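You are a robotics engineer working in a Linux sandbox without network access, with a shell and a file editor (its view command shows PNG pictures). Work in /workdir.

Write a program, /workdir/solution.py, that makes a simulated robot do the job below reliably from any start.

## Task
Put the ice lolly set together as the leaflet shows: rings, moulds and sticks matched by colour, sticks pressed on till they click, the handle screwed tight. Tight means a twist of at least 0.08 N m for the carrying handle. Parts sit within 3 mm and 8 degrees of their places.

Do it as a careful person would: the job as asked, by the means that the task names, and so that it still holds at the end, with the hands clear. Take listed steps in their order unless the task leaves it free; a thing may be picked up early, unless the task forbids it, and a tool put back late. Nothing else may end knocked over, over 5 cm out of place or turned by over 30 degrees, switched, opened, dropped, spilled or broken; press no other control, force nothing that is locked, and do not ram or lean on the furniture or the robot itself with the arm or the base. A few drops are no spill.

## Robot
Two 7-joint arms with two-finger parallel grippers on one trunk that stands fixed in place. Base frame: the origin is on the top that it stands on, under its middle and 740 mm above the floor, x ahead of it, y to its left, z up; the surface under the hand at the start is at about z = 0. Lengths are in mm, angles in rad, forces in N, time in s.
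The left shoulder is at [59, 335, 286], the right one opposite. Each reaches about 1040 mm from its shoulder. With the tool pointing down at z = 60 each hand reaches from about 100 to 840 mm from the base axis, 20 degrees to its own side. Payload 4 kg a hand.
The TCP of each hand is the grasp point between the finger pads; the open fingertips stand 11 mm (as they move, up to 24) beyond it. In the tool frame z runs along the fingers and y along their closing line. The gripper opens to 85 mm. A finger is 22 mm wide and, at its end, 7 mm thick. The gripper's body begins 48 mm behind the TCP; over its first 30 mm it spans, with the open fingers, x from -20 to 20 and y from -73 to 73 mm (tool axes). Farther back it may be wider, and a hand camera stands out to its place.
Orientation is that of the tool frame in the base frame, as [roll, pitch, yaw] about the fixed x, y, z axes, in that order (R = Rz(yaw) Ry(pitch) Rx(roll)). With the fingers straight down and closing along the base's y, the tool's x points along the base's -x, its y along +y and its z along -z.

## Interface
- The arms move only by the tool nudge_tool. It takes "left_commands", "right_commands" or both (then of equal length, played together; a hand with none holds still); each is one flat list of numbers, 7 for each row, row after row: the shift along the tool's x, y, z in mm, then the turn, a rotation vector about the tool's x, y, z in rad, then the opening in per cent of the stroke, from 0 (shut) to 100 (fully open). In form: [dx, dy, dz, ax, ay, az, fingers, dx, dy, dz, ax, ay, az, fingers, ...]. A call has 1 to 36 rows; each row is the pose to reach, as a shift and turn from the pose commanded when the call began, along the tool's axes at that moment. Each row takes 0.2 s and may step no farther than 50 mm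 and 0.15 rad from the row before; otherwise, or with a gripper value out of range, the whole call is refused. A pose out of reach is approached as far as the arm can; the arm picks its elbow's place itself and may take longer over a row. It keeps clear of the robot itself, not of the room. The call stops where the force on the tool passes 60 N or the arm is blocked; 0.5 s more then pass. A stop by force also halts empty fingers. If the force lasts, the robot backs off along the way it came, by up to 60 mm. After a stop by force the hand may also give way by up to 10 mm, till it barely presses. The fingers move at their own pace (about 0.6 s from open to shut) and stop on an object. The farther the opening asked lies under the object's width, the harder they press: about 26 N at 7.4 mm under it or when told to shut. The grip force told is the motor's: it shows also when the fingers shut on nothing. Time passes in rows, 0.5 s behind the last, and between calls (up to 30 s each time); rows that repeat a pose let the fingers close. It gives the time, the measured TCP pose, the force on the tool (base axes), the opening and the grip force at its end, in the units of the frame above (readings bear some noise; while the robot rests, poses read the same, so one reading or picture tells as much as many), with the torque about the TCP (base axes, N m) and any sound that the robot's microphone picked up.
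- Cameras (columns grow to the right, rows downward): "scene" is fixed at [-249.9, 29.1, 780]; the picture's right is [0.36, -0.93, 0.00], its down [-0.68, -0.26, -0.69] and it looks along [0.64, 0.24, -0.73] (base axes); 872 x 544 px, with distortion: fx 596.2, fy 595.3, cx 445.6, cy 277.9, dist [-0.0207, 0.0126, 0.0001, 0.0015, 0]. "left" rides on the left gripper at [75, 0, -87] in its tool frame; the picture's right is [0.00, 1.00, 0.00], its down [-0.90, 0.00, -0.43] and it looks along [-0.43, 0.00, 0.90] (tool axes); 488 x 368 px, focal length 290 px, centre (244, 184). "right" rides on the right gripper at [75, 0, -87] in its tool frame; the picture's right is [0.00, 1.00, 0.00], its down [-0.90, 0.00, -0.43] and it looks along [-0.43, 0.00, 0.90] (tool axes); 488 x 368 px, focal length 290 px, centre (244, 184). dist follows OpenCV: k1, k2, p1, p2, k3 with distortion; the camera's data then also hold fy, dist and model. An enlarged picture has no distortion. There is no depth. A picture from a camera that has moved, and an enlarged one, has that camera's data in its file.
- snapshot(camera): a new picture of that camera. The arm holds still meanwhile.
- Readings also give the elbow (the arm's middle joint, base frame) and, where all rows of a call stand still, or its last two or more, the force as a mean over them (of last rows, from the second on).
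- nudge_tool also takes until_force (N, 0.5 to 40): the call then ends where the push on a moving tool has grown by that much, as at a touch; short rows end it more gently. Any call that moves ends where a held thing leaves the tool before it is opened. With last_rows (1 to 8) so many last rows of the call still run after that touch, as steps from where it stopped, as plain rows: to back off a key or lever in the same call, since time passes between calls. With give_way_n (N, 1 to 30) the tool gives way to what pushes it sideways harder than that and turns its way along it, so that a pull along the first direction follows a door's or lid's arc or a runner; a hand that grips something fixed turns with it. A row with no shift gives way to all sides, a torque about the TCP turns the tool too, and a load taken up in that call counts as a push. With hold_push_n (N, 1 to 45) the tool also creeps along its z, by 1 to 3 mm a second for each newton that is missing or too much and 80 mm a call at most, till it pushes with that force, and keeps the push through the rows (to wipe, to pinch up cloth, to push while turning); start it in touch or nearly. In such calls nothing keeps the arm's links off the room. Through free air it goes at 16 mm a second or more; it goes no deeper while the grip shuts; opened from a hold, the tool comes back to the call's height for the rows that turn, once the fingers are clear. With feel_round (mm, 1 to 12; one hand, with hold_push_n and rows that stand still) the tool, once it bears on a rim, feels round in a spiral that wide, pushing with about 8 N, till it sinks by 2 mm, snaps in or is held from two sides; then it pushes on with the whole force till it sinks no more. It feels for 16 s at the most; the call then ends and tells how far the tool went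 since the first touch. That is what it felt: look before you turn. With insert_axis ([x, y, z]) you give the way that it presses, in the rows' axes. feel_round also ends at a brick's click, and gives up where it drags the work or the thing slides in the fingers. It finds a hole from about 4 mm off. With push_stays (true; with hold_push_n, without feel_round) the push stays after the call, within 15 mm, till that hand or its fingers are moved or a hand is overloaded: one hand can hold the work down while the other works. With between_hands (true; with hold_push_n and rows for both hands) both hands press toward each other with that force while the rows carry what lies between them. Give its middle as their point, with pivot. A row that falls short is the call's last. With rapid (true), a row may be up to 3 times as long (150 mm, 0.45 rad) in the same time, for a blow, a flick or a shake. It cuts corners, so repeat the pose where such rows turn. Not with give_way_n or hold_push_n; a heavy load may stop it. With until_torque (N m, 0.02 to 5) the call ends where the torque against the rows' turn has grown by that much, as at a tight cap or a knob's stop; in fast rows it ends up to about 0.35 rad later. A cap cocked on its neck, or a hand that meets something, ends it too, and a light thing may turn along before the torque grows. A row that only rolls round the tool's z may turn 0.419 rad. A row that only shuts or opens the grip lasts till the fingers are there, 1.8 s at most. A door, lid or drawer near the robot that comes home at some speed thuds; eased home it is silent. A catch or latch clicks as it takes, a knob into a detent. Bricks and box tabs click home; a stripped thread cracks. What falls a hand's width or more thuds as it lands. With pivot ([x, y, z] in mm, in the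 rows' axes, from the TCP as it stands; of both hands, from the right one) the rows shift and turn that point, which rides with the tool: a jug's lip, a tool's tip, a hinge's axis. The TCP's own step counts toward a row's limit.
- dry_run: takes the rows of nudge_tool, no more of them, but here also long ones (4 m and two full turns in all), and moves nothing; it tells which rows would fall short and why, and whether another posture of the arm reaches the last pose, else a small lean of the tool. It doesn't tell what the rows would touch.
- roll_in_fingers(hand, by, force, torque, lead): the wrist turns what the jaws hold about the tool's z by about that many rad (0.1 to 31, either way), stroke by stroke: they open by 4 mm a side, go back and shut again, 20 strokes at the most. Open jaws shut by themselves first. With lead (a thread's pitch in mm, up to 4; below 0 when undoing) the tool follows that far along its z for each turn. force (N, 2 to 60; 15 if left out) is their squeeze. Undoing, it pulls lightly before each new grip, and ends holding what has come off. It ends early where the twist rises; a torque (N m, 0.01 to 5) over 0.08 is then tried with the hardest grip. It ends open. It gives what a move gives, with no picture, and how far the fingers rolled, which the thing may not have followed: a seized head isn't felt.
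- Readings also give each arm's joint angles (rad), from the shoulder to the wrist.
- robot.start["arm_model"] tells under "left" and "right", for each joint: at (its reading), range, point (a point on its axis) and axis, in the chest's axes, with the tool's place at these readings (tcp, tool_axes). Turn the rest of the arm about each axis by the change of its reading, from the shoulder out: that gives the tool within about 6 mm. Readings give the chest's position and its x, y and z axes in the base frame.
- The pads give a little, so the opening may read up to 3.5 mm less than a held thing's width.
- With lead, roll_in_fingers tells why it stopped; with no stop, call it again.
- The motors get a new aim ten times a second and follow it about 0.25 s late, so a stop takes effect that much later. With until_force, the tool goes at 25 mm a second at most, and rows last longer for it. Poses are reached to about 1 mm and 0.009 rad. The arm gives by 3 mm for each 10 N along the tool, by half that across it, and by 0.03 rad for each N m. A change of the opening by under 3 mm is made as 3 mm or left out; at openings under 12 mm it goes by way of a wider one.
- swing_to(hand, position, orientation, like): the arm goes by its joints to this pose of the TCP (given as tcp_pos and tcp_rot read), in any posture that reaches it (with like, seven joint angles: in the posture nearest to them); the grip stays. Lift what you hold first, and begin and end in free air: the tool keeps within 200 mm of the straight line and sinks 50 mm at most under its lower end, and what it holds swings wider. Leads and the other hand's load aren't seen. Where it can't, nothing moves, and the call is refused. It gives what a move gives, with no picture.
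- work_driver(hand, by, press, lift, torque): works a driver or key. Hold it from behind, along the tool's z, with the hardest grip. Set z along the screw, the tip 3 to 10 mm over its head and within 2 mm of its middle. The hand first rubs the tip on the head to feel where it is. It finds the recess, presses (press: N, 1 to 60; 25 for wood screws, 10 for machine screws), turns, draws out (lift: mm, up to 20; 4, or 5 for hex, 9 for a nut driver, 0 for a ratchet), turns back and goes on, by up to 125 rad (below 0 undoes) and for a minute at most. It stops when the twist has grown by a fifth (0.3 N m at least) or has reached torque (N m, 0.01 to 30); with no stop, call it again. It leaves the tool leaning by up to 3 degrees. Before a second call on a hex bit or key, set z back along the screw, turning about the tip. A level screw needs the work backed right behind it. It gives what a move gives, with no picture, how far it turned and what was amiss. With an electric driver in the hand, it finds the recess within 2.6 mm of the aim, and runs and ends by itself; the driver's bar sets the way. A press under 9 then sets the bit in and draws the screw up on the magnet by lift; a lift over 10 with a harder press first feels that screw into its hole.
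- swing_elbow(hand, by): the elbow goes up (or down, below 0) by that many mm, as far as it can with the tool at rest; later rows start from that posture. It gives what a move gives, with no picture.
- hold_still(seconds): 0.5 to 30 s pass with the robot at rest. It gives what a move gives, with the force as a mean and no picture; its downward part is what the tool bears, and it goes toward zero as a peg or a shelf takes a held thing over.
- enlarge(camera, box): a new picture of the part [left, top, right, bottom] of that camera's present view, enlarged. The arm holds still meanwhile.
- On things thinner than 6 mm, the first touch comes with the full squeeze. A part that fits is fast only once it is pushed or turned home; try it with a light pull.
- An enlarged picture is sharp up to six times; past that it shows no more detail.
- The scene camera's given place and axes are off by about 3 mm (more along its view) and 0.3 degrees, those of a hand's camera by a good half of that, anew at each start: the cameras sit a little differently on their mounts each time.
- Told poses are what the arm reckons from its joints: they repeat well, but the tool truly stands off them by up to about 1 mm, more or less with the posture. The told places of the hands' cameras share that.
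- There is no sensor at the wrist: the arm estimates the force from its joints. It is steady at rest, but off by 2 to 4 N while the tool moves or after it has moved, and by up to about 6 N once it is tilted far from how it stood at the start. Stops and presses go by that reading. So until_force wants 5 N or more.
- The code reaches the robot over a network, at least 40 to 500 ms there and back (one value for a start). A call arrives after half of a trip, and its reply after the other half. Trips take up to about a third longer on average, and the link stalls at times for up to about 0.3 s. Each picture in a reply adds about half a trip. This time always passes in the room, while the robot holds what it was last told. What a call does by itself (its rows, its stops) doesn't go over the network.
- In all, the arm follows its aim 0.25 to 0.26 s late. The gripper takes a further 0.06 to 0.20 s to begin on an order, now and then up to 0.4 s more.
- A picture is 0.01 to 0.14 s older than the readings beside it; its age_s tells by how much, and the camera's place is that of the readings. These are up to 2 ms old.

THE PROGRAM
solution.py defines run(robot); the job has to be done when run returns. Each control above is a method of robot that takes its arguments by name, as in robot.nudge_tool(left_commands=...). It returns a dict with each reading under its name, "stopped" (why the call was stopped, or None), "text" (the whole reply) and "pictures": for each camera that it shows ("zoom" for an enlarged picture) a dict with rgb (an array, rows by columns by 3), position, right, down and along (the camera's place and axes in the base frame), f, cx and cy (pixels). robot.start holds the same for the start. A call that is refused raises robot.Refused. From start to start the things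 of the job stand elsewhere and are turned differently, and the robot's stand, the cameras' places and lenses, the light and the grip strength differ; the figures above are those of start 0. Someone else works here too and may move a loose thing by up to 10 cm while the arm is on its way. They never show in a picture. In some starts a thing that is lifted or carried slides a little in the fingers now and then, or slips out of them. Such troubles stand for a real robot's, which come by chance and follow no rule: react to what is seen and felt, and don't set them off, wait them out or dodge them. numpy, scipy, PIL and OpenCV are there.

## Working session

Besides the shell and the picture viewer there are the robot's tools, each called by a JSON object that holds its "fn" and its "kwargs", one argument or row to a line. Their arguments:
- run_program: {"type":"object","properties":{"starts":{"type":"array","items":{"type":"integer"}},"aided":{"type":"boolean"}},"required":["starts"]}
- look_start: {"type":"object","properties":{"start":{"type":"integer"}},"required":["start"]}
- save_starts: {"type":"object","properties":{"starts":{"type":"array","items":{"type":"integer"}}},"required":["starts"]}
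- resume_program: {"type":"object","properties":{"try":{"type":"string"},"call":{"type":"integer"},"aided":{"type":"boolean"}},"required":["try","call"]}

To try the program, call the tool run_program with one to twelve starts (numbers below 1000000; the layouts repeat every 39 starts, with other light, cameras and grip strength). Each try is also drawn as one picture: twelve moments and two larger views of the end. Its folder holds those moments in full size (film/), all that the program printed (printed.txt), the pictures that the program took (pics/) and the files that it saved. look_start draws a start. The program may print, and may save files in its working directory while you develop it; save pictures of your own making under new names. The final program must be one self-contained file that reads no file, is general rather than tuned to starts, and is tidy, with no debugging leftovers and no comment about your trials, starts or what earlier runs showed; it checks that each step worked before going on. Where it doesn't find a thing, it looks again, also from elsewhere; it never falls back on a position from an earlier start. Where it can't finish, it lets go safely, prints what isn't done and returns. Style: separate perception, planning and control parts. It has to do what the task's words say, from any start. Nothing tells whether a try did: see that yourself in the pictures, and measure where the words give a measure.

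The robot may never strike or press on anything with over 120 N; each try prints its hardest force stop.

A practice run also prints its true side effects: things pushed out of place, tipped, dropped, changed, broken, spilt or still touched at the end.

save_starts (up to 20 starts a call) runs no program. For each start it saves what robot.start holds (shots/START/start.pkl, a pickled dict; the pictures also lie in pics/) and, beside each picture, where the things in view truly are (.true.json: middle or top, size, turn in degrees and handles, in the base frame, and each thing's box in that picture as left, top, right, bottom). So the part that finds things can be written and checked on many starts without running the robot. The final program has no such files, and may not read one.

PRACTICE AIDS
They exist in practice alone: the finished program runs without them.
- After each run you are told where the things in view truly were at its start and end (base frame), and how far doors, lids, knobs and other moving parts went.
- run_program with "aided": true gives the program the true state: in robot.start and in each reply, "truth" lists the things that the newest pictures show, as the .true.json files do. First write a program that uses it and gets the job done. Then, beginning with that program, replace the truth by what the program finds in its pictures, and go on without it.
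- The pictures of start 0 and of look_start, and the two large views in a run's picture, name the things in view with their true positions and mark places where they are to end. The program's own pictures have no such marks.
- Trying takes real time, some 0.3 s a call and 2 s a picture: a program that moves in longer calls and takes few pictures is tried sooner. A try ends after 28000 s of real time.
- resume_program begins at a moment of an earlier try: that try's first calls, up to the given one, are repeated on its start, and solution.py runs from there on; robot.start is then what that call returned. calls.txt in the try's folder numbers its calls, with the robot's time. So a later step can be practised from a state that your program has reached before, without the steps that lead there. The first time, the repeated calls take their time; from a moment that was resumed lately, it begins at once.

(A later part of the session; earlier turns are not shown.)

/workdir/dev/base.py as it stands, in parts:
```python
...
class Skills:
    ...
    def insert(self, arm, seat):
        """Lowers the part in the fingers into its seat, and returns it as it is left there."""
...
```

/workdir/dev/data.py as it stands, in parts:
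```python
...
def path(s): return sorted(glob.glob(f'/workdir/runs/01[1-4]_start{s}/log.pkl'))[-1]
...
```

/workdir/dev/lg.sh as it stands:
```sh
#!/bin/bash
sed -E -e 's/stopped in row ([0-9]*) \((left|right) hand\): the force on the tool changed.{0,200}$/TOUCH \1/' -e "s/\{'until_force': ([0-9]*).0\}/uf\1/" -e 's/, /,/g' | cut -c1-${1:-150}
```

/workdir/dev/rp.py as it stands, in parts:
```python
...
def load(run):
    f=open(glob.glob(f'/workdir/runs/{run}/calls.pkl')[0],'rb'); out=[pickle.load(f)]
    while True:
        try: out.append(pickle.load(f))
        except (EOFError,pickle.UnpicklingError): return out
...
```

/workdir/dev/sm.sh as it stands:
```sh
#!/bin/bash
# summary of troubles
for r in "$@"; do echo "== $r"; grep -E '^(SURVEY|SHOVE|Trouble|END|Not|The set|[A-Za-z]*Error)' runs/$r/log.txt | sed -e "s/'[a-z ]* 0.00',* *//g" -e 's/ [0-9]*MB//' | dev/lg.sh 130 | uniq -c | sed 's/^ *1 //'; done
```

{"fn": "run_program", "kwargs": {
  "starts": [103,104,105,107,109,110,111,112],
  "aided": true
}}

```text
start 103: the program ran to its end; ended at 1060 s after 543 calls; force stops 0; side effects: none; picture: runs/032_start103/film.png
truly, at the start (base frame, mm): lolly stand middle [352.0, 284.0, 22.0], turned -135.0 degrees; lolly mould middle [423.0, 362.0, 36.0], turned -49.0 degrees; lolly mould middle [496.0, 496.0, 47.0], turned -135.0 degrees; lolly mould middle [608.0, 287.0, 36.0], turned -54.0 degrees; lolly mould middle [386.0, 507.0, 17.0], turned -143.0 degrees; lolly mould middle [595.0, 397.0, 47.0], turned -135.0 degrees; lolly mould middle [545.0, 446.0, 47.0], turned -135.0 degrees; lolly stick middle [156.0, 148.0, 59.0], turned -136.0 degrees; lolly stick middle [253.0, 47.0, 59.0], turned -136.0 degrees; lolly stick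 middle [255.0, 245.0, 21.0], turned -34.0 degrees; lolly stick middle [328.0, 106.0, 58.0], turned 22.0 degrees; lolly stick middle [196.0, 312.0, 23.0], turned 22.0 degrees; lolly stick middle [204.0, 97.0, 59.0], turned -136.0 degrees; carrying handle middle [123.0, 84.0, 21.0], turned 23.0 degrees; lolly leaflet middle [575.0, 67.0, 133.0], turned -128.0 degrees; mould board middle [520.0, 421.0, 12.0], turned -135.0 degrees
truly, at the end (base frame, mm): lolly stand middle [351.0, 287.0, 22.0], turned -140.0 degrees; lolly mould middle [305.0, 248.0, 49.0], turned -130.0 degrees; lolly mould middle [362.0, 228.0, 49.0], turned 146.0 degrees; lolly mould middle [295.0, 308.0, 49.0], turned -133.0 degrees; lolly mould middle [397.0, 325.0, 49.0], turned -35.0 degrees; lolly mould middle [340.0, 345.0, 49.0], turned 176.0 degrees; lolly mould middle [407.0, 267.0, 49.0], turned 175.0 degrees; lolly stick middle [397.0, 325.0, 82.0], turned -155.0 degrees; lolly stick middle [362.0, 228.0, 82.0], turned -110.0 degrees; lolly stick middle [295.0, 308.0, 82.0], turned -158.0 degrees; lolly stick middle [305.0, 248.0, 82.0], turned 30.0 degrees; lolly stick middle [340.0, 345.0, 82.0], turned -99.0 degrees; lolly stick middle [407.0, 267.0, 82.0], turned -126.0 degrees; carrying handle middle [351.0, 287.0, 96.0], turned -147.0 degrees

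start 104: the program ran to its end; ended at 1037 s after 514 calls; force stops 0; side effects: none; picture: runs/032_start104/film.png
truly, at the start (base frame, mm): lolly stand middle [375.0, 269.0, 22.0], turned -139.0 degrees; lolly mould middle [492.0, 396.0, 47.0], turned -137.0 degrees; lolly mould middle [496.0, 496.0, 47.0], turned -137.0 degrees; lolly mould middle [540.0, 345.0, 47.0], turned -137.0 degrees; lolly mould middle [444.0, 447.0, 47.0], turned -137.0 degrees; lolly mould middle [592.0, 394.0, 47.0], turned -137.0 degrees; lolly mould middle [544.0, 445.0, 47.0], turned -137.0 degrees; lolly stick middle [101.0, 128.0, 31.0], turned -24.0 degrees; lolly stick middle [251.0, 53.0, 59.0], turned -135.0 degrees; lolly stick middle [251.0, 152.0, 59.0], turned -135.0 degrees; lolly stick middle [390.0, 142.0, 18.0], turned 102.0 degrees; lolly stick middle [161.0, 197.0, 55.0], turned 97.0 degrees; lolly stick middle [202.0, 102.0, 59.0], turned -135.0 degrees; carrying handle middle [166.0, 25.0, 17.0], turned 179.0 degrees; lolly leaflet middle [571.0, 65.0, 133.0], turned -135.0 degrees; stick board middle [202.0, 102.0, 30.0], turned -135.0 degrees
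truly, at the end (base frame, mm): lolly stand middle [375.0, 270.0, 22.0], turned -140.0 degrees; lolly mould middle [330.0, 232.0, 49.0], turned 163.0 degrees; lolly mould middle [365.0, 329.0, 49.0], turned 162.0 degrees; lolly mould middle [431.0, 250.0, 49.0], turned -167.0 degrees; lolly mould middle [421.0, 309.0, 49.0], turned -122.0 degrees; lolly mould middle [385.0, 211.0, 49.0], turned 163.0 degrees; lolly mould middle [319.0, 290.0, 49.0], turned -152.0 degrees; lolly stick middle [421.0, 309.0, 82.0], turned 175.0 degrees; lolly stick middle [385.0, 211.0, 82.0], turned -120.0 degrees; lolly stick middle [319.0, 290.0, 82.0], turned 179.0 degrees; lolly stick middle [330.0, 232.0, 82.0], turned -73.0 degrees; lolly stick middle [365.0, 329.0, 82.0], turned 10.0 degrees; lolly stick middle [431.0, 250.0, 82.0], turned -121.0 degrees; carrying handle middle [375.0, 270.0, 96.0], turned -54.0 degrees

start 105: the program ran to its end; ended at 1574 s after 735 calls; force stops 0; side effects: none; picture: runs/032_start105/film.png
truly, at the start (base frame, mm): lolly stand middle [295.0, 106.0, 22.0], turned 11.0 degrees; lolly mould middle [308.0, 278.0, 47.0], turned -85.0 degrees; lolly mould middle [232.0, 344.0, 47.0], turned -85.0 degrees; lolly mould middle [378.0, 285.0, 47.0], turned -85.0 degrees; lolly mould middle [239.0, 272.0, 47.0], turned -85.0 degrees; lolly mould middle [372.0, 356.0, 47.0], turned -85.0 degrees; lolly mould middle [302.0, 350.0, 47.0], turned -85.0 degrees; lolly stick middle [250.0, -135.0, 59.0], turned -90.0 degrees; lolly stick middle [390.0, -135.0, 59.0], turned -90.0 degrees; lolly stick middle [320.0, -65.0, 59.0], turned -90.0 degrees; lolly stick middle [452.0, 11.0, 23.0], turned 178.0 degrees;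 lolly stick middle [203.0, -35.0, 31.0], turned 174.0 degrees; lolly stick middle [320.0, -135.0, 59.0], turned -90.0 degrees; carrying handle middle [350.0, -226.0, 17.0], turned -108.0 degrees; stick board middle [320.0, -135.0, 30.0], turned -90.0 degrees; lolly leaflet middle [608.0, 100.0, 133.0], turned -90.0 degrees
truly, at the end (base frame, mm): lolly stand middle [295.0, 106.0, 22.0], turned 11.0 degrees; lolly mould middle [236.0, 95.0, 49.0], turned -145.0 degrees; lolly mould middle [275.0, 50.0, 49.0], turned -54.0 degrees; lolly mould middle [256.0, 152.0, 49.0], turned -70.0 degrees; lolly mould middle [334.0, 61.0, 49.0], turned -167.0 degrees; lolly stick middle [354.0, 117.0, 82.0], turned -45.0 degrees; lolly stick middle [314.0, 162.0, 82.0], turned -75.0 degrees; lolly stick middle [256.0, 152.0, 82.0], turned -45.0 degrees; lolly stick middle [236.0, 95.0, 82.0], turned -73.0 degrees; lolly stick middle [275.0, 50.0, 82.0], turned -72.0 degrees; lolly stick middle [334.0, 61.0, 82.0], turned -60.0 degrees; carrying handle middle [295.0, 106.0, 96.0], turned -45.0 degrees; stick board middle [320.0, -135.0, 30.0], turned -90.0 degrees

start 107: the program ran to its end; ended at 1103 s after 588 calls; force stops 0; side effects: none; picture: runs/032_start107/film.png
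truly, at the start (base frame, mm): lolly stand middle [287.0, 123.0, 22.0], turned 6.0 degrees; lolly mould middle [319.0, 281.0, 47.0], turned -87.0 degrees; lolly mould middle [246.0, 350.0, 47.0], turned -87.0 degrees; lolly mould middle [471.0, 279.0, 24.0], turned -92.0 degrees; lolly mould middle [250.0, 278.0, 47.0], turned -87.0 degrees; lolly mould middle [386.0, 357.0, 47.0], turned -87.0 degrees; lolly mould middle [316.0, 353.0, 47.0], turned -87.0 degrees; lolly stick middle [250.0, -135.0, 59.0], turned -90.0 degrees; lolly stick middle [404.0, -173.0, 31.0], turned -147.0 degrees; lolly stick middle [320.0, -65.0, 59.0], turned -90.0 degrees; lolly stick middle [509.0, 67.0, 23.0], turned -26.0 degrees; lolly stick middle [192.0, -44.0, 23.0], turned 162.0 degrees; lolly stick middle [320.0, -135.0, 59.0], turned -90.0 degrees; carrying handle middle [373.0, -298.0, 14.0], turned -170.0 degrees; lolly leaflet middle [610.0, 185.0, 133.0], turned -86.0 degrees; stick board middle [320.0, -135.0, 30.0], turned -90.0 degrees
truly, at the end (base frame, mm): lolly stand middle [287.0, 125.0, 22.0], turned 15.0 degrees; lolly mould middle [229.0, 110.0, 49.0], turned -138.0 degrees; lolly mould middle [272.0, 68.0, 49.0], turned -47.0 degrees; lolly mould middle [329.0, 83.0, 49.0], turned 128.0 degrees; lolly mould middle [344.0, 141.0, 49.0], turned -121.0 degrees; lolly mould middle [302.0, 184.0, 49.0], turned -137.0 degrees; lolly mould middle [244.0, 168.0, 49.0], turned -3.0 degrees; lolly stick middle [344.0, 141.0, 82.0], turned -35.0 degrees; lolly stick middle [272.0, 68.0, 82.0], turned -50.0 degrees; lolly stick middle [244.0, 168.0, 82.0], turned -36.0 degrees; lolly stick middle [229.0, 110.0, 82.0], turned -53.0 degrees; lolly stick middle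 [302.0, 184.0, 82.0], turned 76.0 degrees; lolly stick middle [329.0, 83.0, 82.0], turned -81.0 degrees; carrying handle middle [287.0, 125.0, 96.0], turned -37.0 degrees; stick board middle [320.0, -135.0, 30.0], turned -90.0 degrees

start 109: the program ran to its end; ended at 1134 s after 546 calls; force stops 0; side effects: none; picture: runs/032_start109/film.png
truly, at the start (base frame, mm): lolly stand middle [291.0, 331.0, 22.0], turned 29.0 degrees; lolly mould middle [486.0, 397.0, 47.0], turned -131.0 degrees; lolly mould middle [480.0, 497.0, 47.0], turned -131.0 degrees; lolly mould middle [539.0, 351.0, 47.0], turned -131.0 degrees; lolly mould middle [433.0, 443.0, 47.0], turned -131.0 degrees; lolly mould middle [586.0, 405.0, 47.0], turned -131.0 degrees; lolly mould middle [533.0, 451.0, 47.0], turned -131.0 degrees; lolly stick middle [113.0, 138.0, 31.0], turned 106.0 degrees; lolly stick middle [251.0, 53.0, 59.0], turned -135.0 degrees; lolly stick middle [251.0, 152.0, 59.0], turned -135.0 degrees; lolly stick middle [365.0, 104.0, 23.0], turned -46.0 degrees; lolly stick middle [133.0, 228.0, 23.0], turned 178.0 degrees; lolly stick middle [202.0, 102.0, 59.0], turned -135.0 degrees; carrying handle middle [155.0, 56.0, 74.0], turned -135.0 degrees; lolly leaflet middle [575.0, 95.0, 133.0], turned -137.0 degrees; stick board middle [202.0, 102.0, 30.0], turned -135.0 degrees
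truly, at the end (base frame, mm): lolly stand middle [291.0, 336.0, 22.0], turned 32.0 degrees; lolly mould middle [240.0, 305.0, 49.0], turned -41.0 degrees; lolly mould middle [292.0, 277.0, 49.0], turned 151.0 degrees; lolly mould middle [344.0, 308.0, 49.0], turned 170.0 degrees; lolly mould middle [342.0, 367.0, 49.0], turned -161.0 degrees; lolly mould middle [289.0, 396.0, 49.0], turned -176.0 degrees; lolly mould middle [238.0, 364.0, 49.0], turned -12.0 degrees; lolly stick middle [342.0, 367.0, 82.0], turned -102.0 degrees; lolly stick middle [292.0, 277.0, 82.0], turned 180.0 degrees; lolly stick middle [238.0, 364.0, 82.0], turned 149.0 degrees; lolly stick middle [240.0, 305.0, 82.0], turned -35.0 degrees; lolly stick middle [289.0, 396.0, 82.0], turned -80.0 degrees; lolly stick middle [344.0, 308.0, 82.0], turned -31.0 degrees; carrying handle middle [291.0, 336.0, 96.0], turned -136.0 degrees

start 110: the program ran to its end; ended at 974 s after 531 calls; force stops 0; side effects: none; picture: runs/032_start110/film.png
truly, at the start (base frame, mm): lolly stand middle [444.0, 346.0, 22.0], turned 42.0 degrees; lolly mould middle [600.0, 431.0, 47.0], turned -135.0 degrees; lolly mould middle [602.0, 531.0, 47.0], turned -135.0 degrees; lolly mould middle [650.0, 381.0, 47.0], turned -135.0 degrees; lolly mould middle [545.0, 565.0, 39.0], turned -164.0 degrees; lolly mould middle [701.0, 432.0, 47.0], turned -135.0 degrees; lolly mould middle [651.0, 481.0, 47.0], turned -135.0 degrees; lolly stick middle [258.0, 187.0, 59.0], turned -135.0 degrees; lolly stick middle [357.0, 88.0, 59.0], turned -135.0 degrees; lolly stick middle [357.0, 187.0, 59.0], turned -135.0 degrees; lolly stick middle [456.0, 182.0, 23.0], turned 86.0 degrees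; lolly stick middle [261.0, 291.0, 17.0], turned 63.0 degrees; lolly stick middle [308.0, 138.0, 59.0], turned -135.0 degrees; carrying handle middle [222.0, 120.0, 22.0], turned -61.0 degrees; stick board middle [308.0, 138.0, 30.0], turned -135.0 degrees; lolly leaflet middle [640.0, 101.0, 133.0], turned -139.0 degrees
truly, at the end (base frame, mm): lolly stand middle [443.0, 348.0, 22.0], turned 42.0 degrees; lolly mould middle [488.0, 388.0, 49.0], turned -166.0 degrees; lolly mould middle [456.0, 289.0, 49.0], turned -120.0 degrees; lolly mould middle [500.0, 330.0, 49.0], turned -152.0 degrees; lolly mould middle [399.0, 308.0, 49.0], turned 133.0 degrees; lolly mould middle [431.0, 407.0, 49.0], turned 155.0 degrees; lolly mould middle [386.0, 368.0, 49.0], turned -167.0 degrees; lolly stick middle [399.0, 308.0, 82.0], turned -91.0 degrees; lolly stick middle [456.0, 289.0, 82.0], turned -121.0 degrees; lolly stick middle [500.0, 330.0, 82.0], turned -121.0 degrees; lolly stick middle [488.0, 388.0, 82.0], turned -133.0 degrees; lolly stick middle [431.0, 407.0, 82.0], turned 109.0 degrees; lolly stick middle [386.0, 368.0, 82.0], turned -106.0 degrees; carrying handle middle [443.0, 348.0, 96.0], turned 112.0 degrees; blue t-shirt middle [22.0, -188.0, 32.0], its own corners (two of the hem, then the upper outer ends) [[-30.0, -247.0, 1.0], [15.0, -190.0, 1.0], [127.0, -223.0, 1.0], [-71.0, -172.0, 1.0]], the middle of its top edge [97.0, -144.0, 5.0], 20% lying open

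start 111: the program ran to its end; ended at 1001 s after 519 calls; force stops 0; side effects: none; picture: runs/032_start111/film.png
truly, at the start (base frame, mm): lolly stand middle [352.0, 284.0, 22.0], turned -135.0 degrees; lolly mould middle [494.0, 395.0, 47.0], turned -135.0 degrees; lolly mould middle [496.0, 496.0, 47.0], turned -135.0 degrees; lolly mould middle [544.0, 346.0, 47.0], turned -135.0 degrees; lolly mould middle [381.0, 471.0, 39.0], turned -27.0 degrees; lolly mould middle [595.0, 397.0, 47.0], turned -135.0 degrees; lolly mould middle [545.0, 446.0, 47.0], turned -135.0 degrees; lolly stick middle [114.0, 127.0, 31.0], turned -87.0 degrees; lolly stick middle [251.0, 53.0, 59.0], turned -135.0 degrees; lolly stick middle [316.0, 178.0, 17.0], turned -135.0 degrees; lolly stick middle [364.0, 106.0, 23.0], turned 163.0 degrees; lolly stick middle [202.0, 201.0, 59.0], turned -135.0 degrees; lolly stick middle [202.0, 102.0, 59.0], turned -135.0 degrees; carrying handle middle [82.0, 49.0, 14.0], turned 128.0 degrees; lolly leaflet middle [571.0, 65.0, 133.0], turned -135.0 degrees; mould board middle [520.0, 421.0, 12.0], turned -135.0 degrees
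truly, at the end (base frame, mm): lolly stand middle [353.0, 285.0, 22.0], turned -135.0 degrees; lolly mould middle [310.0, 242.0, 49.0], turned -135.0 degrees; lolly mould middle [367.0, 227.0, 49.0], turned 149.0 degrees; lolly mould middle [410.0, 269.0, 49.0], turned 179.0 degrees; lolly mould middle [395.0, 328.0, 49.0], turned -94.0 degrees; lolly mould middle [337.0, 343.0, 49.0], turned -105.0 degrees; lolly mould middle [295.0, 301.0, 49.0], turned 135.0 degrees; lolly stick middle [310.0, 242.0, 82.0], turned 48.0 degrees; lolly stick middle [367.0, 227.0, 82.0], turned -136.0 degrees; lolly stick middle [295.0, 301.0, 82.0], turned -169.0 degrees; lolly stick middle [395.0, 328.0, 82.0], turned 77.0 degrees; lolly stick middle [337.0, 343.0, 82.0], turned 135.0 degrees; lolly stick middle [410.0, 269.0, 82.0], turned -61.0 degrees; carrying handle middle [353.0, 285.0, 96.0], turned -61.0 degrees

start 112: the program ran to its end; ended at 1184 s after 521 calls; force stops 0; side effects: none; picture: runs/032_start112/film.png
truly, at the start (base frame, mm): lolly stand middle [337.0, 315.0, 22.0], turned -137.0 degrees; lolly mould middle [500.0, 390.0, 47.0], turned -123.0 degrees; lolly mould middle [481.0, 489.0, 47.0], turned -123.0 degrees; lolly mould middle [545.0, 280.0, 39.0], turned 120.0 degrees; lolly mould middle [441.0, 429.0, 47.0], turned -123.0 degrees; lolly mould middle [598.0, 413.0, 47.0], turned -123.0 degrees; lolly mould middle [539.0, 451.0, 47.0], turned -123.0 degrees; lolly stick middle [151.0, 143.0, 59.0], turned -138.0 degrees; lolly stick middle [244.0, 38.0, 59.0], turned -138.0 degrees; lolly stick middle [250.0, 137.0, 59.0], turned -138.0 degrees; lolly stick middle [366.0, 132.0, 23.0], turned -41.0 degrees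; lolly stick middle [170.0, 303.0, 23.0], turned 58.0 degrees; lolly stick middle [198.0, 91.0, 59.0], turned -138.0 degrees; carrying handle middle [116.0, 45.0, 22.0], turned -53.0 degrees; lolly leaflet middle [500.0, 21.0, 133.0], turned -136.0 degrees; mould board middle [520.0, 421.0, 12.0], turned -123.0 degrees
truly, at the end (base frame, mm): lolly stand middle [339.0, 314.0, 22.0], turned -137.0 degrees; lolly mould middle [383.0, 355.0, 49.0], turned -138.0 degrees; lolly mould middle [353.0, 256.0, 49.0], turned 162.0 degrees; lolly mould middle [397.0, 297.0, 49.0], turned 89.0 degrees; lolly mould middle [295.0, 274.0, 49.0], turned 131.0 degrees; lolly mould middle [326.0, 373.0, 49.0], turned -168.0 degrees; lolly mould middle [282.0, 332.0, 49.0], turned -139.0 degrees; lolly stick middle [295.0, 274.0, 82.0], turned 176.0 degrees; lolly stick middle [353.0, 256.0, 82.0], turned -109.0 degrees; lolly stick middle [282.0, 332.0, 82.0], turned -124.0 degrees; lolly stick middle [383.0, 355.0, 82.0], turned -164.0 degrees; lolly stick middle [326.0, 373.0, 82.0], turned -12.0 degrees; lolly stick middle [397.0, 297.0, 82.0], turned -125.0 degrees; carrying handle middle [339.0, 314.0, 96.0], turned -82.0 degrees
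```

```bash
cd /workdir; dev/sm.sh $(ls runs | grep ^032)
```

```text
== 032_start103
SURVEY 74s (38s) True 13 seated 0 []
The set is put together.
END 1060s cpu 145s
== 032_start104
SURVEY 76s (35s) True 13 seated 0 []
The set is put together.
END 1036s cpu 129s
== 032_start105
SURVEY 70s (37s) True 13 seated 0 []
Trouble: the red stick isn't where it was put
SURVEY 660s (51s) True 13 seated 10 []
Trouble: the green stick slipped out of the fingers
SURVEY 889s (55s) True 13 seated 11 []
Trouble: the green stick slipped out of the fingers
SURVEY 1041s (46s) True 13 seated 11 []
Trouble: the green stick isn't where it was put
SURVEY 1226s (61s) True 13 seated 11 []
The set is put together.
END 1574s cpu 330s
== 032_start107
SURVEY 71s (35s) True 13 seated 0 []
      2 Trouble: the blue mould has slid in the fingers
The set is put together.
END 1103s cpu 109s
== 032_start109
SURVEY 77s (36s) True 13 seated 0 []
The set is put together.
END 1134s cpu 123s
== 032_start110
SURVEY 71s (38s) True 13 seated 0 []
Trouble: the red stick lies differently
Trouble: the handle lies differently
The set is put together.
END 974s cpu 111s
== 032_start111
SURVEY 78s (36s) True 13 seated 0 []
The set is put together.
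END 1001s cpu 128s
== 032_start112
SURVEY 89s (37s) True 13 seated 0 []
The set is put together.
END 1184s cpu 126s
```

```bash
cd /workdir && grep -E '^  stand|^PLAN' runs/032_start107/log.txt | awk '/^PLAN/{p=$4" "$5; next} {match($0,/\] [-0-9.]+ sup/); print p, substr($0,RSTART+2,RLENGTH-6)}' | uniq | awk '{a[$1" "$2]=a[$1" "$2]" "$NF; if(!($1" "$2 in s)){s[$1" "$2]=1;o[++n]=$1" "$2}} END{for(i=1;i<=n;i++)print o[i],a[o[i]]}' | cut -c1-200; for r in 107 103; do echo; grep "hold_push_n': 12" runs/032_start$r/log.txt | tail -12 | cut -c1-100; done
```

```text
red mould  5.6 5.9 5.9 6.0
green mould  5.7 5.8 5.8 6.0
blue mould  5.8 5.6 5.7 5.8 6.0 6.1 5.9
blue stick  6.0 5.9 5.7 5.7 5.6
red stick  5.7 5.6 5.7
green stick  6.0 5.7 5.3 5.2 5.5
handle [  5.5 16.6 16.9 16.8

   #566 1067s nudge r [288.2, 125.4, 157.7] F [1.7, -0.1, 10.8] Mz 0.11 w 31.6 {'hold_push_n': 12.0,
   #567 1068s nudge r [288.4, 125.5, 157.6] F [-0.4, -2.5, 11.3] Mz -0.02 w 31.6 {'hold_push_n': 12.
   #568 1070s nudge r [288.6, 125.0, 157.5] F [0.9, -3.1, 10.9] Mz -0.1 w 31.6 {'hold_push_n': 12.0,
   #569 1071s nudge r [288.5, 124.3, 157.4] F [0.0, -3.0, 11.7] Mz -0.21 w 31.6 {'hold_push_n': 12.0
   #574 1080s nudge r [286.4, 126.2, 158.7] F [-1.1, -4.6, 11.8] Mz 0.12 w 31.6 {'hold_push_n': 12.0
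   #575 1081s nudge r [286.4, 125.9, 158.7] F [-0.2, -2.0, 12.4] Mz -0.11 w 31.6 {'hold_push_n': 12.
   #576 1083s nudge r [286.8, 126.0, 158.6] F [-0.3, -1.8, 11.8] Mz -0.11 w 31.6 {'hold_push_n': 12.
   #577 1084s nudge r [287.0, 125.7, 158.5] F [1.8, 1.0, 11.4] Mz -0.13 w 31.6 {'hold_push_n': 12.0,
   #578 1086s nudge r [287.3, 125.5, 158.3] F [1.2, -1.9, 11.5] Mz -0.11 w 31.6 {'hold_push_n': 12.0
   #579 1087s nudge r [287.7, 125.2, 158.2] F [1.5, -0.5, 12.8] Mz 0.07 w 31.6 {'hold_push_n': 12.0,
   #580 1089s nudge r [287.2, 125.3, 156.5] F [0.2, -1.6, 10.3] Mz 0.43 w 31.6 {'hold_push_n': 12.0,
   #581 1090s nudge r [287.3, 125.2, 156.0] F [-0.4, -3.2, 12.8] Mz 0.17 w 31.6 {'hold_push_n': 12.0

   #520 1021s nudge l [352.8, 285.6, 159.4] F [-1.7, -1.2, 12.5] Mz 0.05 w 31.2 {'hold_push_n': 12.0
   #521 1022s nudge l [352.5, 285.0, 159.3] F [-1.3, 0.6, 12.8] Mz 0.09 w 31.2 {'hold_push_n': 12.0,
   #522 1024s nudge l [352.4, 284.8, 159.3] F [-2.1, -1.1, 12.3] Mz 0.15 w 31.2 {'hold_push_n': 12.0
   #523 1025s nudge l [351.7, 284.8, 158.9] F [-1.4, 0.5, 10.0] Mz 0.02 w 31.2 {'hold_push_n': 12.0,
   #528 1033s nudge l [353.2, 287.0, 158.5] F [-2.2, 1.2, 12.6] Mz 0.09 w 31.2 {'hold_push_n': 12.0,
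   #529 1035s nudge l [353.6, 286.5, 158.5] F [-2.9, -2.3, 9.8] Mz 0.02 w 31.2 {'hold_push_n': 12.0,
   #530 1036s nudge l [353.7, 285.7, 158.4] F [-0.4, -2.8, 11.8] Mz 0.1 w 31.2 {'hold_push_n': 12.0,
   #531 1038s nudge l [353.6, 285.0, 158.4] F [-0.8, -3.5, 12.9] Mz 0.17 w 31.2 {'hold_push_n': 12.0
   #532 1039s nudge l [353.3, 284.7, 158.4] F [-2.4, -2.9, 12.5] Mz 0.02 w 31.2 {'hold_push_n': 12.0
   #533 1041s nudge l [352.3, 284.2, 158.3] F [-2.6, -3.5, 9.7] Mz 0.06 w 31.2 {'hold_push_n': 12.0,
   #534 1043s nudge l [351.7, 283.9, 158.2] F [-2.8, 0.7, 11.9] Mz 0.6 w 31.2 {'hold_push_n': 12.0, 
   #535 1044s nudge l [351.4, 284.9, 157.9] F [-3.7, -0.4, 12.7] Mz 0.67 w 31.2 {'hold_push_n': 12.0
```

```bash
cd /workdir && export OMP_NUM_THREADS=1; cat > dev/tight.py <<'E'
import sys,re,glob,numpy as np
sys.path.insert(0,'/workdir/dev'); import rp
from scipy.spatial.transform import Rotation as R
for run in sys.argv[1:]:
    C=rp.load(run); tot=0; tw=[]; first=None; prev={}; strokes=0; was=False
    for n,c in enumerate(C):
        if n==0 or isinstance(c[2],str): continue
        name,kw,r=c
        if name in('nudge_tool','swing_to'):
            h=kw.get('hand') or ('left' if 'left_commands' in kw else 'right'); rot=R.from_euler('xyz',r[h+'_tcp_rot'])
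            if kw.get('push_stays'):
                first=first or n; tot+=(prev[h].inv()*rot).as_rotvec()[2]; tw.append(-np.array(r[h+'_moment'])@rot.as_matrix()[:,2]); strokes+=not was
            was=bool(kw.get('push_stays')); prev[h]=rot
    if not first: continue
    T=[c[2]['truth'] for c in C[1:first] if not isinstance(c[2],str) and c[0]=='snapshot' and c[2].get('truth')]
    y=[[t.get('yaw',t.get('turn')) for t in (T[-1] if T else []) if t['name']==nm] for nm in('carrying handle','lolly stand')]
    tw=np.array(tw); m=np.median(tw)
    print(run,'strokes',strokes,'turned',round(np.degrees(tot)),'yaw0',y,'sd',tw[:-4].std().round(2),'max',(tw[:-4]-m).max().round(2),'last',(tw[-5:]-m).round(2))
E
python3 dev/tight.py $(ls runs | grep -E '^03[12]|^026')
```

```text
026_start115 strokes 9 turned 1442 yaw0 [[-90.0], [-139.0]] sd 0.11 max 0.21 last [-0.   -0.17 -0.02  0.19  0.64]
026_start48 strokes 9 turned 1448 yaw0 [[21.0], [-117.0]] sd 0.06 max 0.16 last [-0.08 -0.08  0.    0.32  0.43]
026_start75 strokes 10 turned 1496 yaw0 [[-52.0], [-130.0]] sd 0.08 max 0.31 last [0.18 0.18 0.17 0.47 0.42]
026_start79 strokes 9 turned 1459 yaw0 [[-86.0], [-135.0]] sd 0.09 max 0.22 last [-0.17 -0.03  0.02  0.34  0.53]
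026_start81 strokes 9 turned 1452 yaw0 [[79.0], [8.0]] sd 0.08 max 0.17 last [-0.01 -0.02  0.03 -0.02  0.58]
026_start85 strokes 9 turned 1462 yaw0 [[-124.0], [-134.0]] sd 0.08 max 0.16 last [-0.03  0.18  0.19  0.44  0.35]
026_start86 strokes 9 turned 1442 yaw0 [[-6.0], [-134.0]] sd 0.07 max 0.21 last [-0.04  0.22  0.18  0.16  0.5 ]
026_start88 strokes 9 turned 1447 yaw0 [[-53.0], [-135.0]] sd 0.07 max 0.15 last [-0.01 -0.1   0.01  0.46  0.44]
031_start101 strokes 9 turned 1451 yaw0 [[-139.0], [-39.0]] sd 0.07 max 0.2 last [0.   0.13 0.14 0.54 0.6 ]
031_start102 strokes 10 turned 1488 yaw0 [[-55.0], [142.0]] sd 0.08 max 0.2 last [0.12 0.06 0.47 0.38 0.39]
031_start92 strokes 9 turned 1453 yaw0 [[44.0], [-159.0]] sd 0.09 max 0.19 last [ 0.01 -0.04  0.05  0.41  0.42]
031_start93 strokes 9 turned 1447 yaw0 [[-169.0], [59.0]] sd 0.05 max 0.14 last [ 0.    0.03 -0.09  0.06  0.73]
031_start95 strokes 9 turned 1456 yaw0 [[-128.0], [-125.0]] sd 0.07 max 0.18 last [ 0.03 -0.03  0.07  0.43  0.51]
031_start96 strokes 9 turned 1447 yaw0 [[-59.0], [-95.0]] sd 0.07 max 0.21 last [ 0.1  -0.03 -0.03  0.1   0.56]
031_start98 strokes 9 turned 1453 yaw0 [[-112.0], [-130.0]] sd 0.07 max 0.1 last [0.08 0.   0.22 0.29 0.38]
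031_start99 strokes 9 turned 1447 yaw0 [[-26.0], [-103.0]] sd 0.06 max 0.13 last [ 0.06 -0.07  0.15  0.45  0.39]
032_start103 strokes 9 turned 1447 yaw0 [[-143.0], [-137.0]] sd 0.07 max 0.15 last [ 0.06 -0.09 -0.05  0.49  0.56]
032_start104 strokes 9 turned 1452 yaw0 [[-53.0], [-139.0]] sd 0.07 max 0.2 last [0.15 0.1  0.07 0.07 0.72]
032_start105 strokes 9 turned 1452 yaw0 [[-45.0], [11.0]] sd 0.05 max 0.12 last [-0.05  0.17  0.12  0.37  0.55]
032_start107 strokes 9 turned 1457 yaw0 [[-46.0], [17.0]] sd 0.09 max 0.25 last [-0.08 -0.06  0.12  0.48  0.22]
032_start109 strokes 9 turned 1448 yaw0 [[-135.0], [32.0]] sd 0.04 max 0.09 last [0.01 0.02 0.09 0.53 0.39]
032_start110 strokes 9 turned 1446 yaw0 [[113.0], [43.0]] sd 0.1 max 0.19 last [-0.08  0.09  0.05  0.04  0.62]
032_start111 strokes 9 turned 1452 yaw0 [[-61.0], [-135.0]] sd 0.06 max 0.13 last [ 0.   -0.02  0.32  0.22  0.38]
032_start112 strokes 9 turned 1442 yaw0 [[-81.0], [-137.0]] sd 0.06 max 0.12 last [-0.1   0.   -0.02  0.1   0.7 ]
```

```bash
cd /workdir && sed -n '/^PLAN.*handle/,$p' runs/032_start107/log.txt | grep -v -e shows | sed -e 's/stopped in row/ROW/' -e 's/the force on the tool changed.*//' | cut -c1-150 | sed -n 14,44p
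```

```text
   #446 871s swing r [297.8, 116.2, 266.7] F [1.1, -0.2, -1.0] Mz -0.01 w 32.1
  held (1.0s) sup 0.83 foot [103.   -1.5  75.9] moved [-1.2 -2.6 -0.2] axis [-0.882  0.008 -0.472] err [-0.6  1.7  0.6]
  stand True [286.8 125.2  -1.2] 5.5 sup 0.93 err [-0.2  1.2 -1.2]
   #448 876s nudge r [299.5, 112.1, 188.0] F [0.5, -0.9, 0.2] Mz -0.06 w 32.1 {'until_force': 12.0}
  held (1.0s) sup 0.87 foot [103.2  -1.5  76. ] moved [0.2 0.1 0.1] axis [-0.882  0.005 -0.471] err [-1.   2.2  1. ]
  stand True [286.8 125.2  -1.2] 5.5 sup 0.93 err [-0.2  1.2 -1.2]
   #450 878s nudge r [299.6, 112.1, 188.0] F [0.5, -0.9, 0.2] Mz -0.06 w 32.1
   #451 879s nudge r [295.0, 107.4, 187.7] F [-0.2, -0.1, 0.0] Mz -0.26 w 32.1
   #452 882s nudge r [295.1, 107.5, 171.5] F [0.5, -0.4, 1.5] Mz 0.06 w 32.1 {'until_force': 7} ROW 15 (right hand): 
   #453 883s nudge r [295.1, 107.2, 175.8] F [0.7, 0.0, -1.7] Mz 0.12 w 32.1
   #454 884s nudge r [299.1, 112.0, 176.2] F [-0.4, -0.5, -1.6] Mz -0.13 w 32.1
   #455 886s nudge r [299.6, 111.7, 171.4] F [-0.4, -0.4, -0.8] Mz -0.15 w 32.1 {'until_force': 7} ROW 7 (right hand): 
   #456 904s nudge r [297.9, 114.1, 162.4] F [1.3, -4.6, 6.3] Mz -0.03 w 32.1 {'hold_push_n': 7, 'feel_round': 7, 'insert_axis': [0.8834671436206416, 
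   #457 906s nudge r [298.0, 114.0, 162.2] F [-0.1, 0.4, 1.0] Mz -0.02 w 51.2
   #458 908s nudge r [365.6, 45.8, 211.1] F [-1.2, -0.7, 0.1] Mz -0.25 w 51.2
  stand True [285.4 127.9  -0.6] 16.6 sup 0.88 err [-2.6  3.9 -0.6]
  part handle (0.5s) sup 0.0 moved [-1.3  2.6  0.6] err [-2.7  4.  -0.6]
   #460 910s nudge r [365.6, 46.0, 210.8] F [-0.9, -1.0, -0.2] Mz -0.23 w 51.2
   #461 912s swing r [297.3, 67.6, 206.3] F [-0.7, -1.7, -0.9] Mz -0.11 w 51.2
   #462 914s swing r [285.6, 127.8, 273.3] F [0.1, -0.9, 0.4] Mz -0.18 w 51.2
  stand True [287.2 126.   -0.8] 16.9 sup 0.92 err [-0.8  2.  -0.8]
  part handle (0.7s) sup 0.0 moved [ 1.8 -1.8 -0.2] err [-1.   2.1 -0.8]
   #465 918s nudge r [286.6, 126.3, 207.6] F [0.0, -1.3, 0.2] Mz 0.06 w 51.2 {'until_force': 12.0}
  stand True [287.2 125.9  -1.2] 16.8 sup 0.92 err [-0.8  1.9 -1.2]
  part handle (1.3s) sup 0.0 moved [-0.1 -0.1 -0.4] err [-1.1  2.  -1.2]
   #468 922s nudge r [286.7, 125.4, 163.4] F [-1.2, -1.1, -0.3] Mz -0.04 w 51.2 {'until_force': 12.0}
   #469 923s nudge r [287.4, 124.5, 163.4] F [-0.9, -4.0, 0.5] Mz -0.04 w 31.2
   #470 924s nudge r [287.5, 125.7, 163.1] F [0.2, -0.1, 0.0] Mz -0.19 w 50.8
   #471 925s nudge r [287.4, 125.3, 163.4] F [-0.1, -1.6, -1.2] Mz 0.02 w 50.8
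   #472 926s nudge r [287.2, 126.0, 163.3] F [-0.2, -1.1, 0.5] Mz -0.09 w 50.8
   #473 927s nudge r [287.2, 125.7, 164.0] F [0.5, -1.4, -1.2] Mz -0.21 w 50.8
```

```bash
cd /workdir; export OMP_NUM_THREADS=1 OPENBLAS_NUM_THREADS=1; wc -l src/*; cat dev/build.py; awk 'length>125{print FILENAME": "FNR": "length}' src/*.py
```

```text
   128 src/00_head.py
   323 src/10_shapes.py
   212 src/20_view.py
   320 src/30_find.py
   167 src/35_scene.py
   104 src/40_kin.py
   107 src/50_route.py
   156 src/52_holds.py
   294 src/54_plan.py
   135 src/60_arm.py
   374 src/70_skills.py
   113 src/80_job.py
  2433 total
import glob,sys
src=''.join(open(f).read() for f in sorted(glob.glob('/workdir/src/*.py')))
open('/workdir/dev/base.py','w').write(src)
if len(sys.argv)>1:
    open('/workdir/solution.py','w').write(src+''.join('\n'+open(f).read() for f in sys.argv[1:] if f!='-'))
src/20_view.py: 117: 126
src/30_find.py: 155: 128
src/54_plan.py: 203: 128
```

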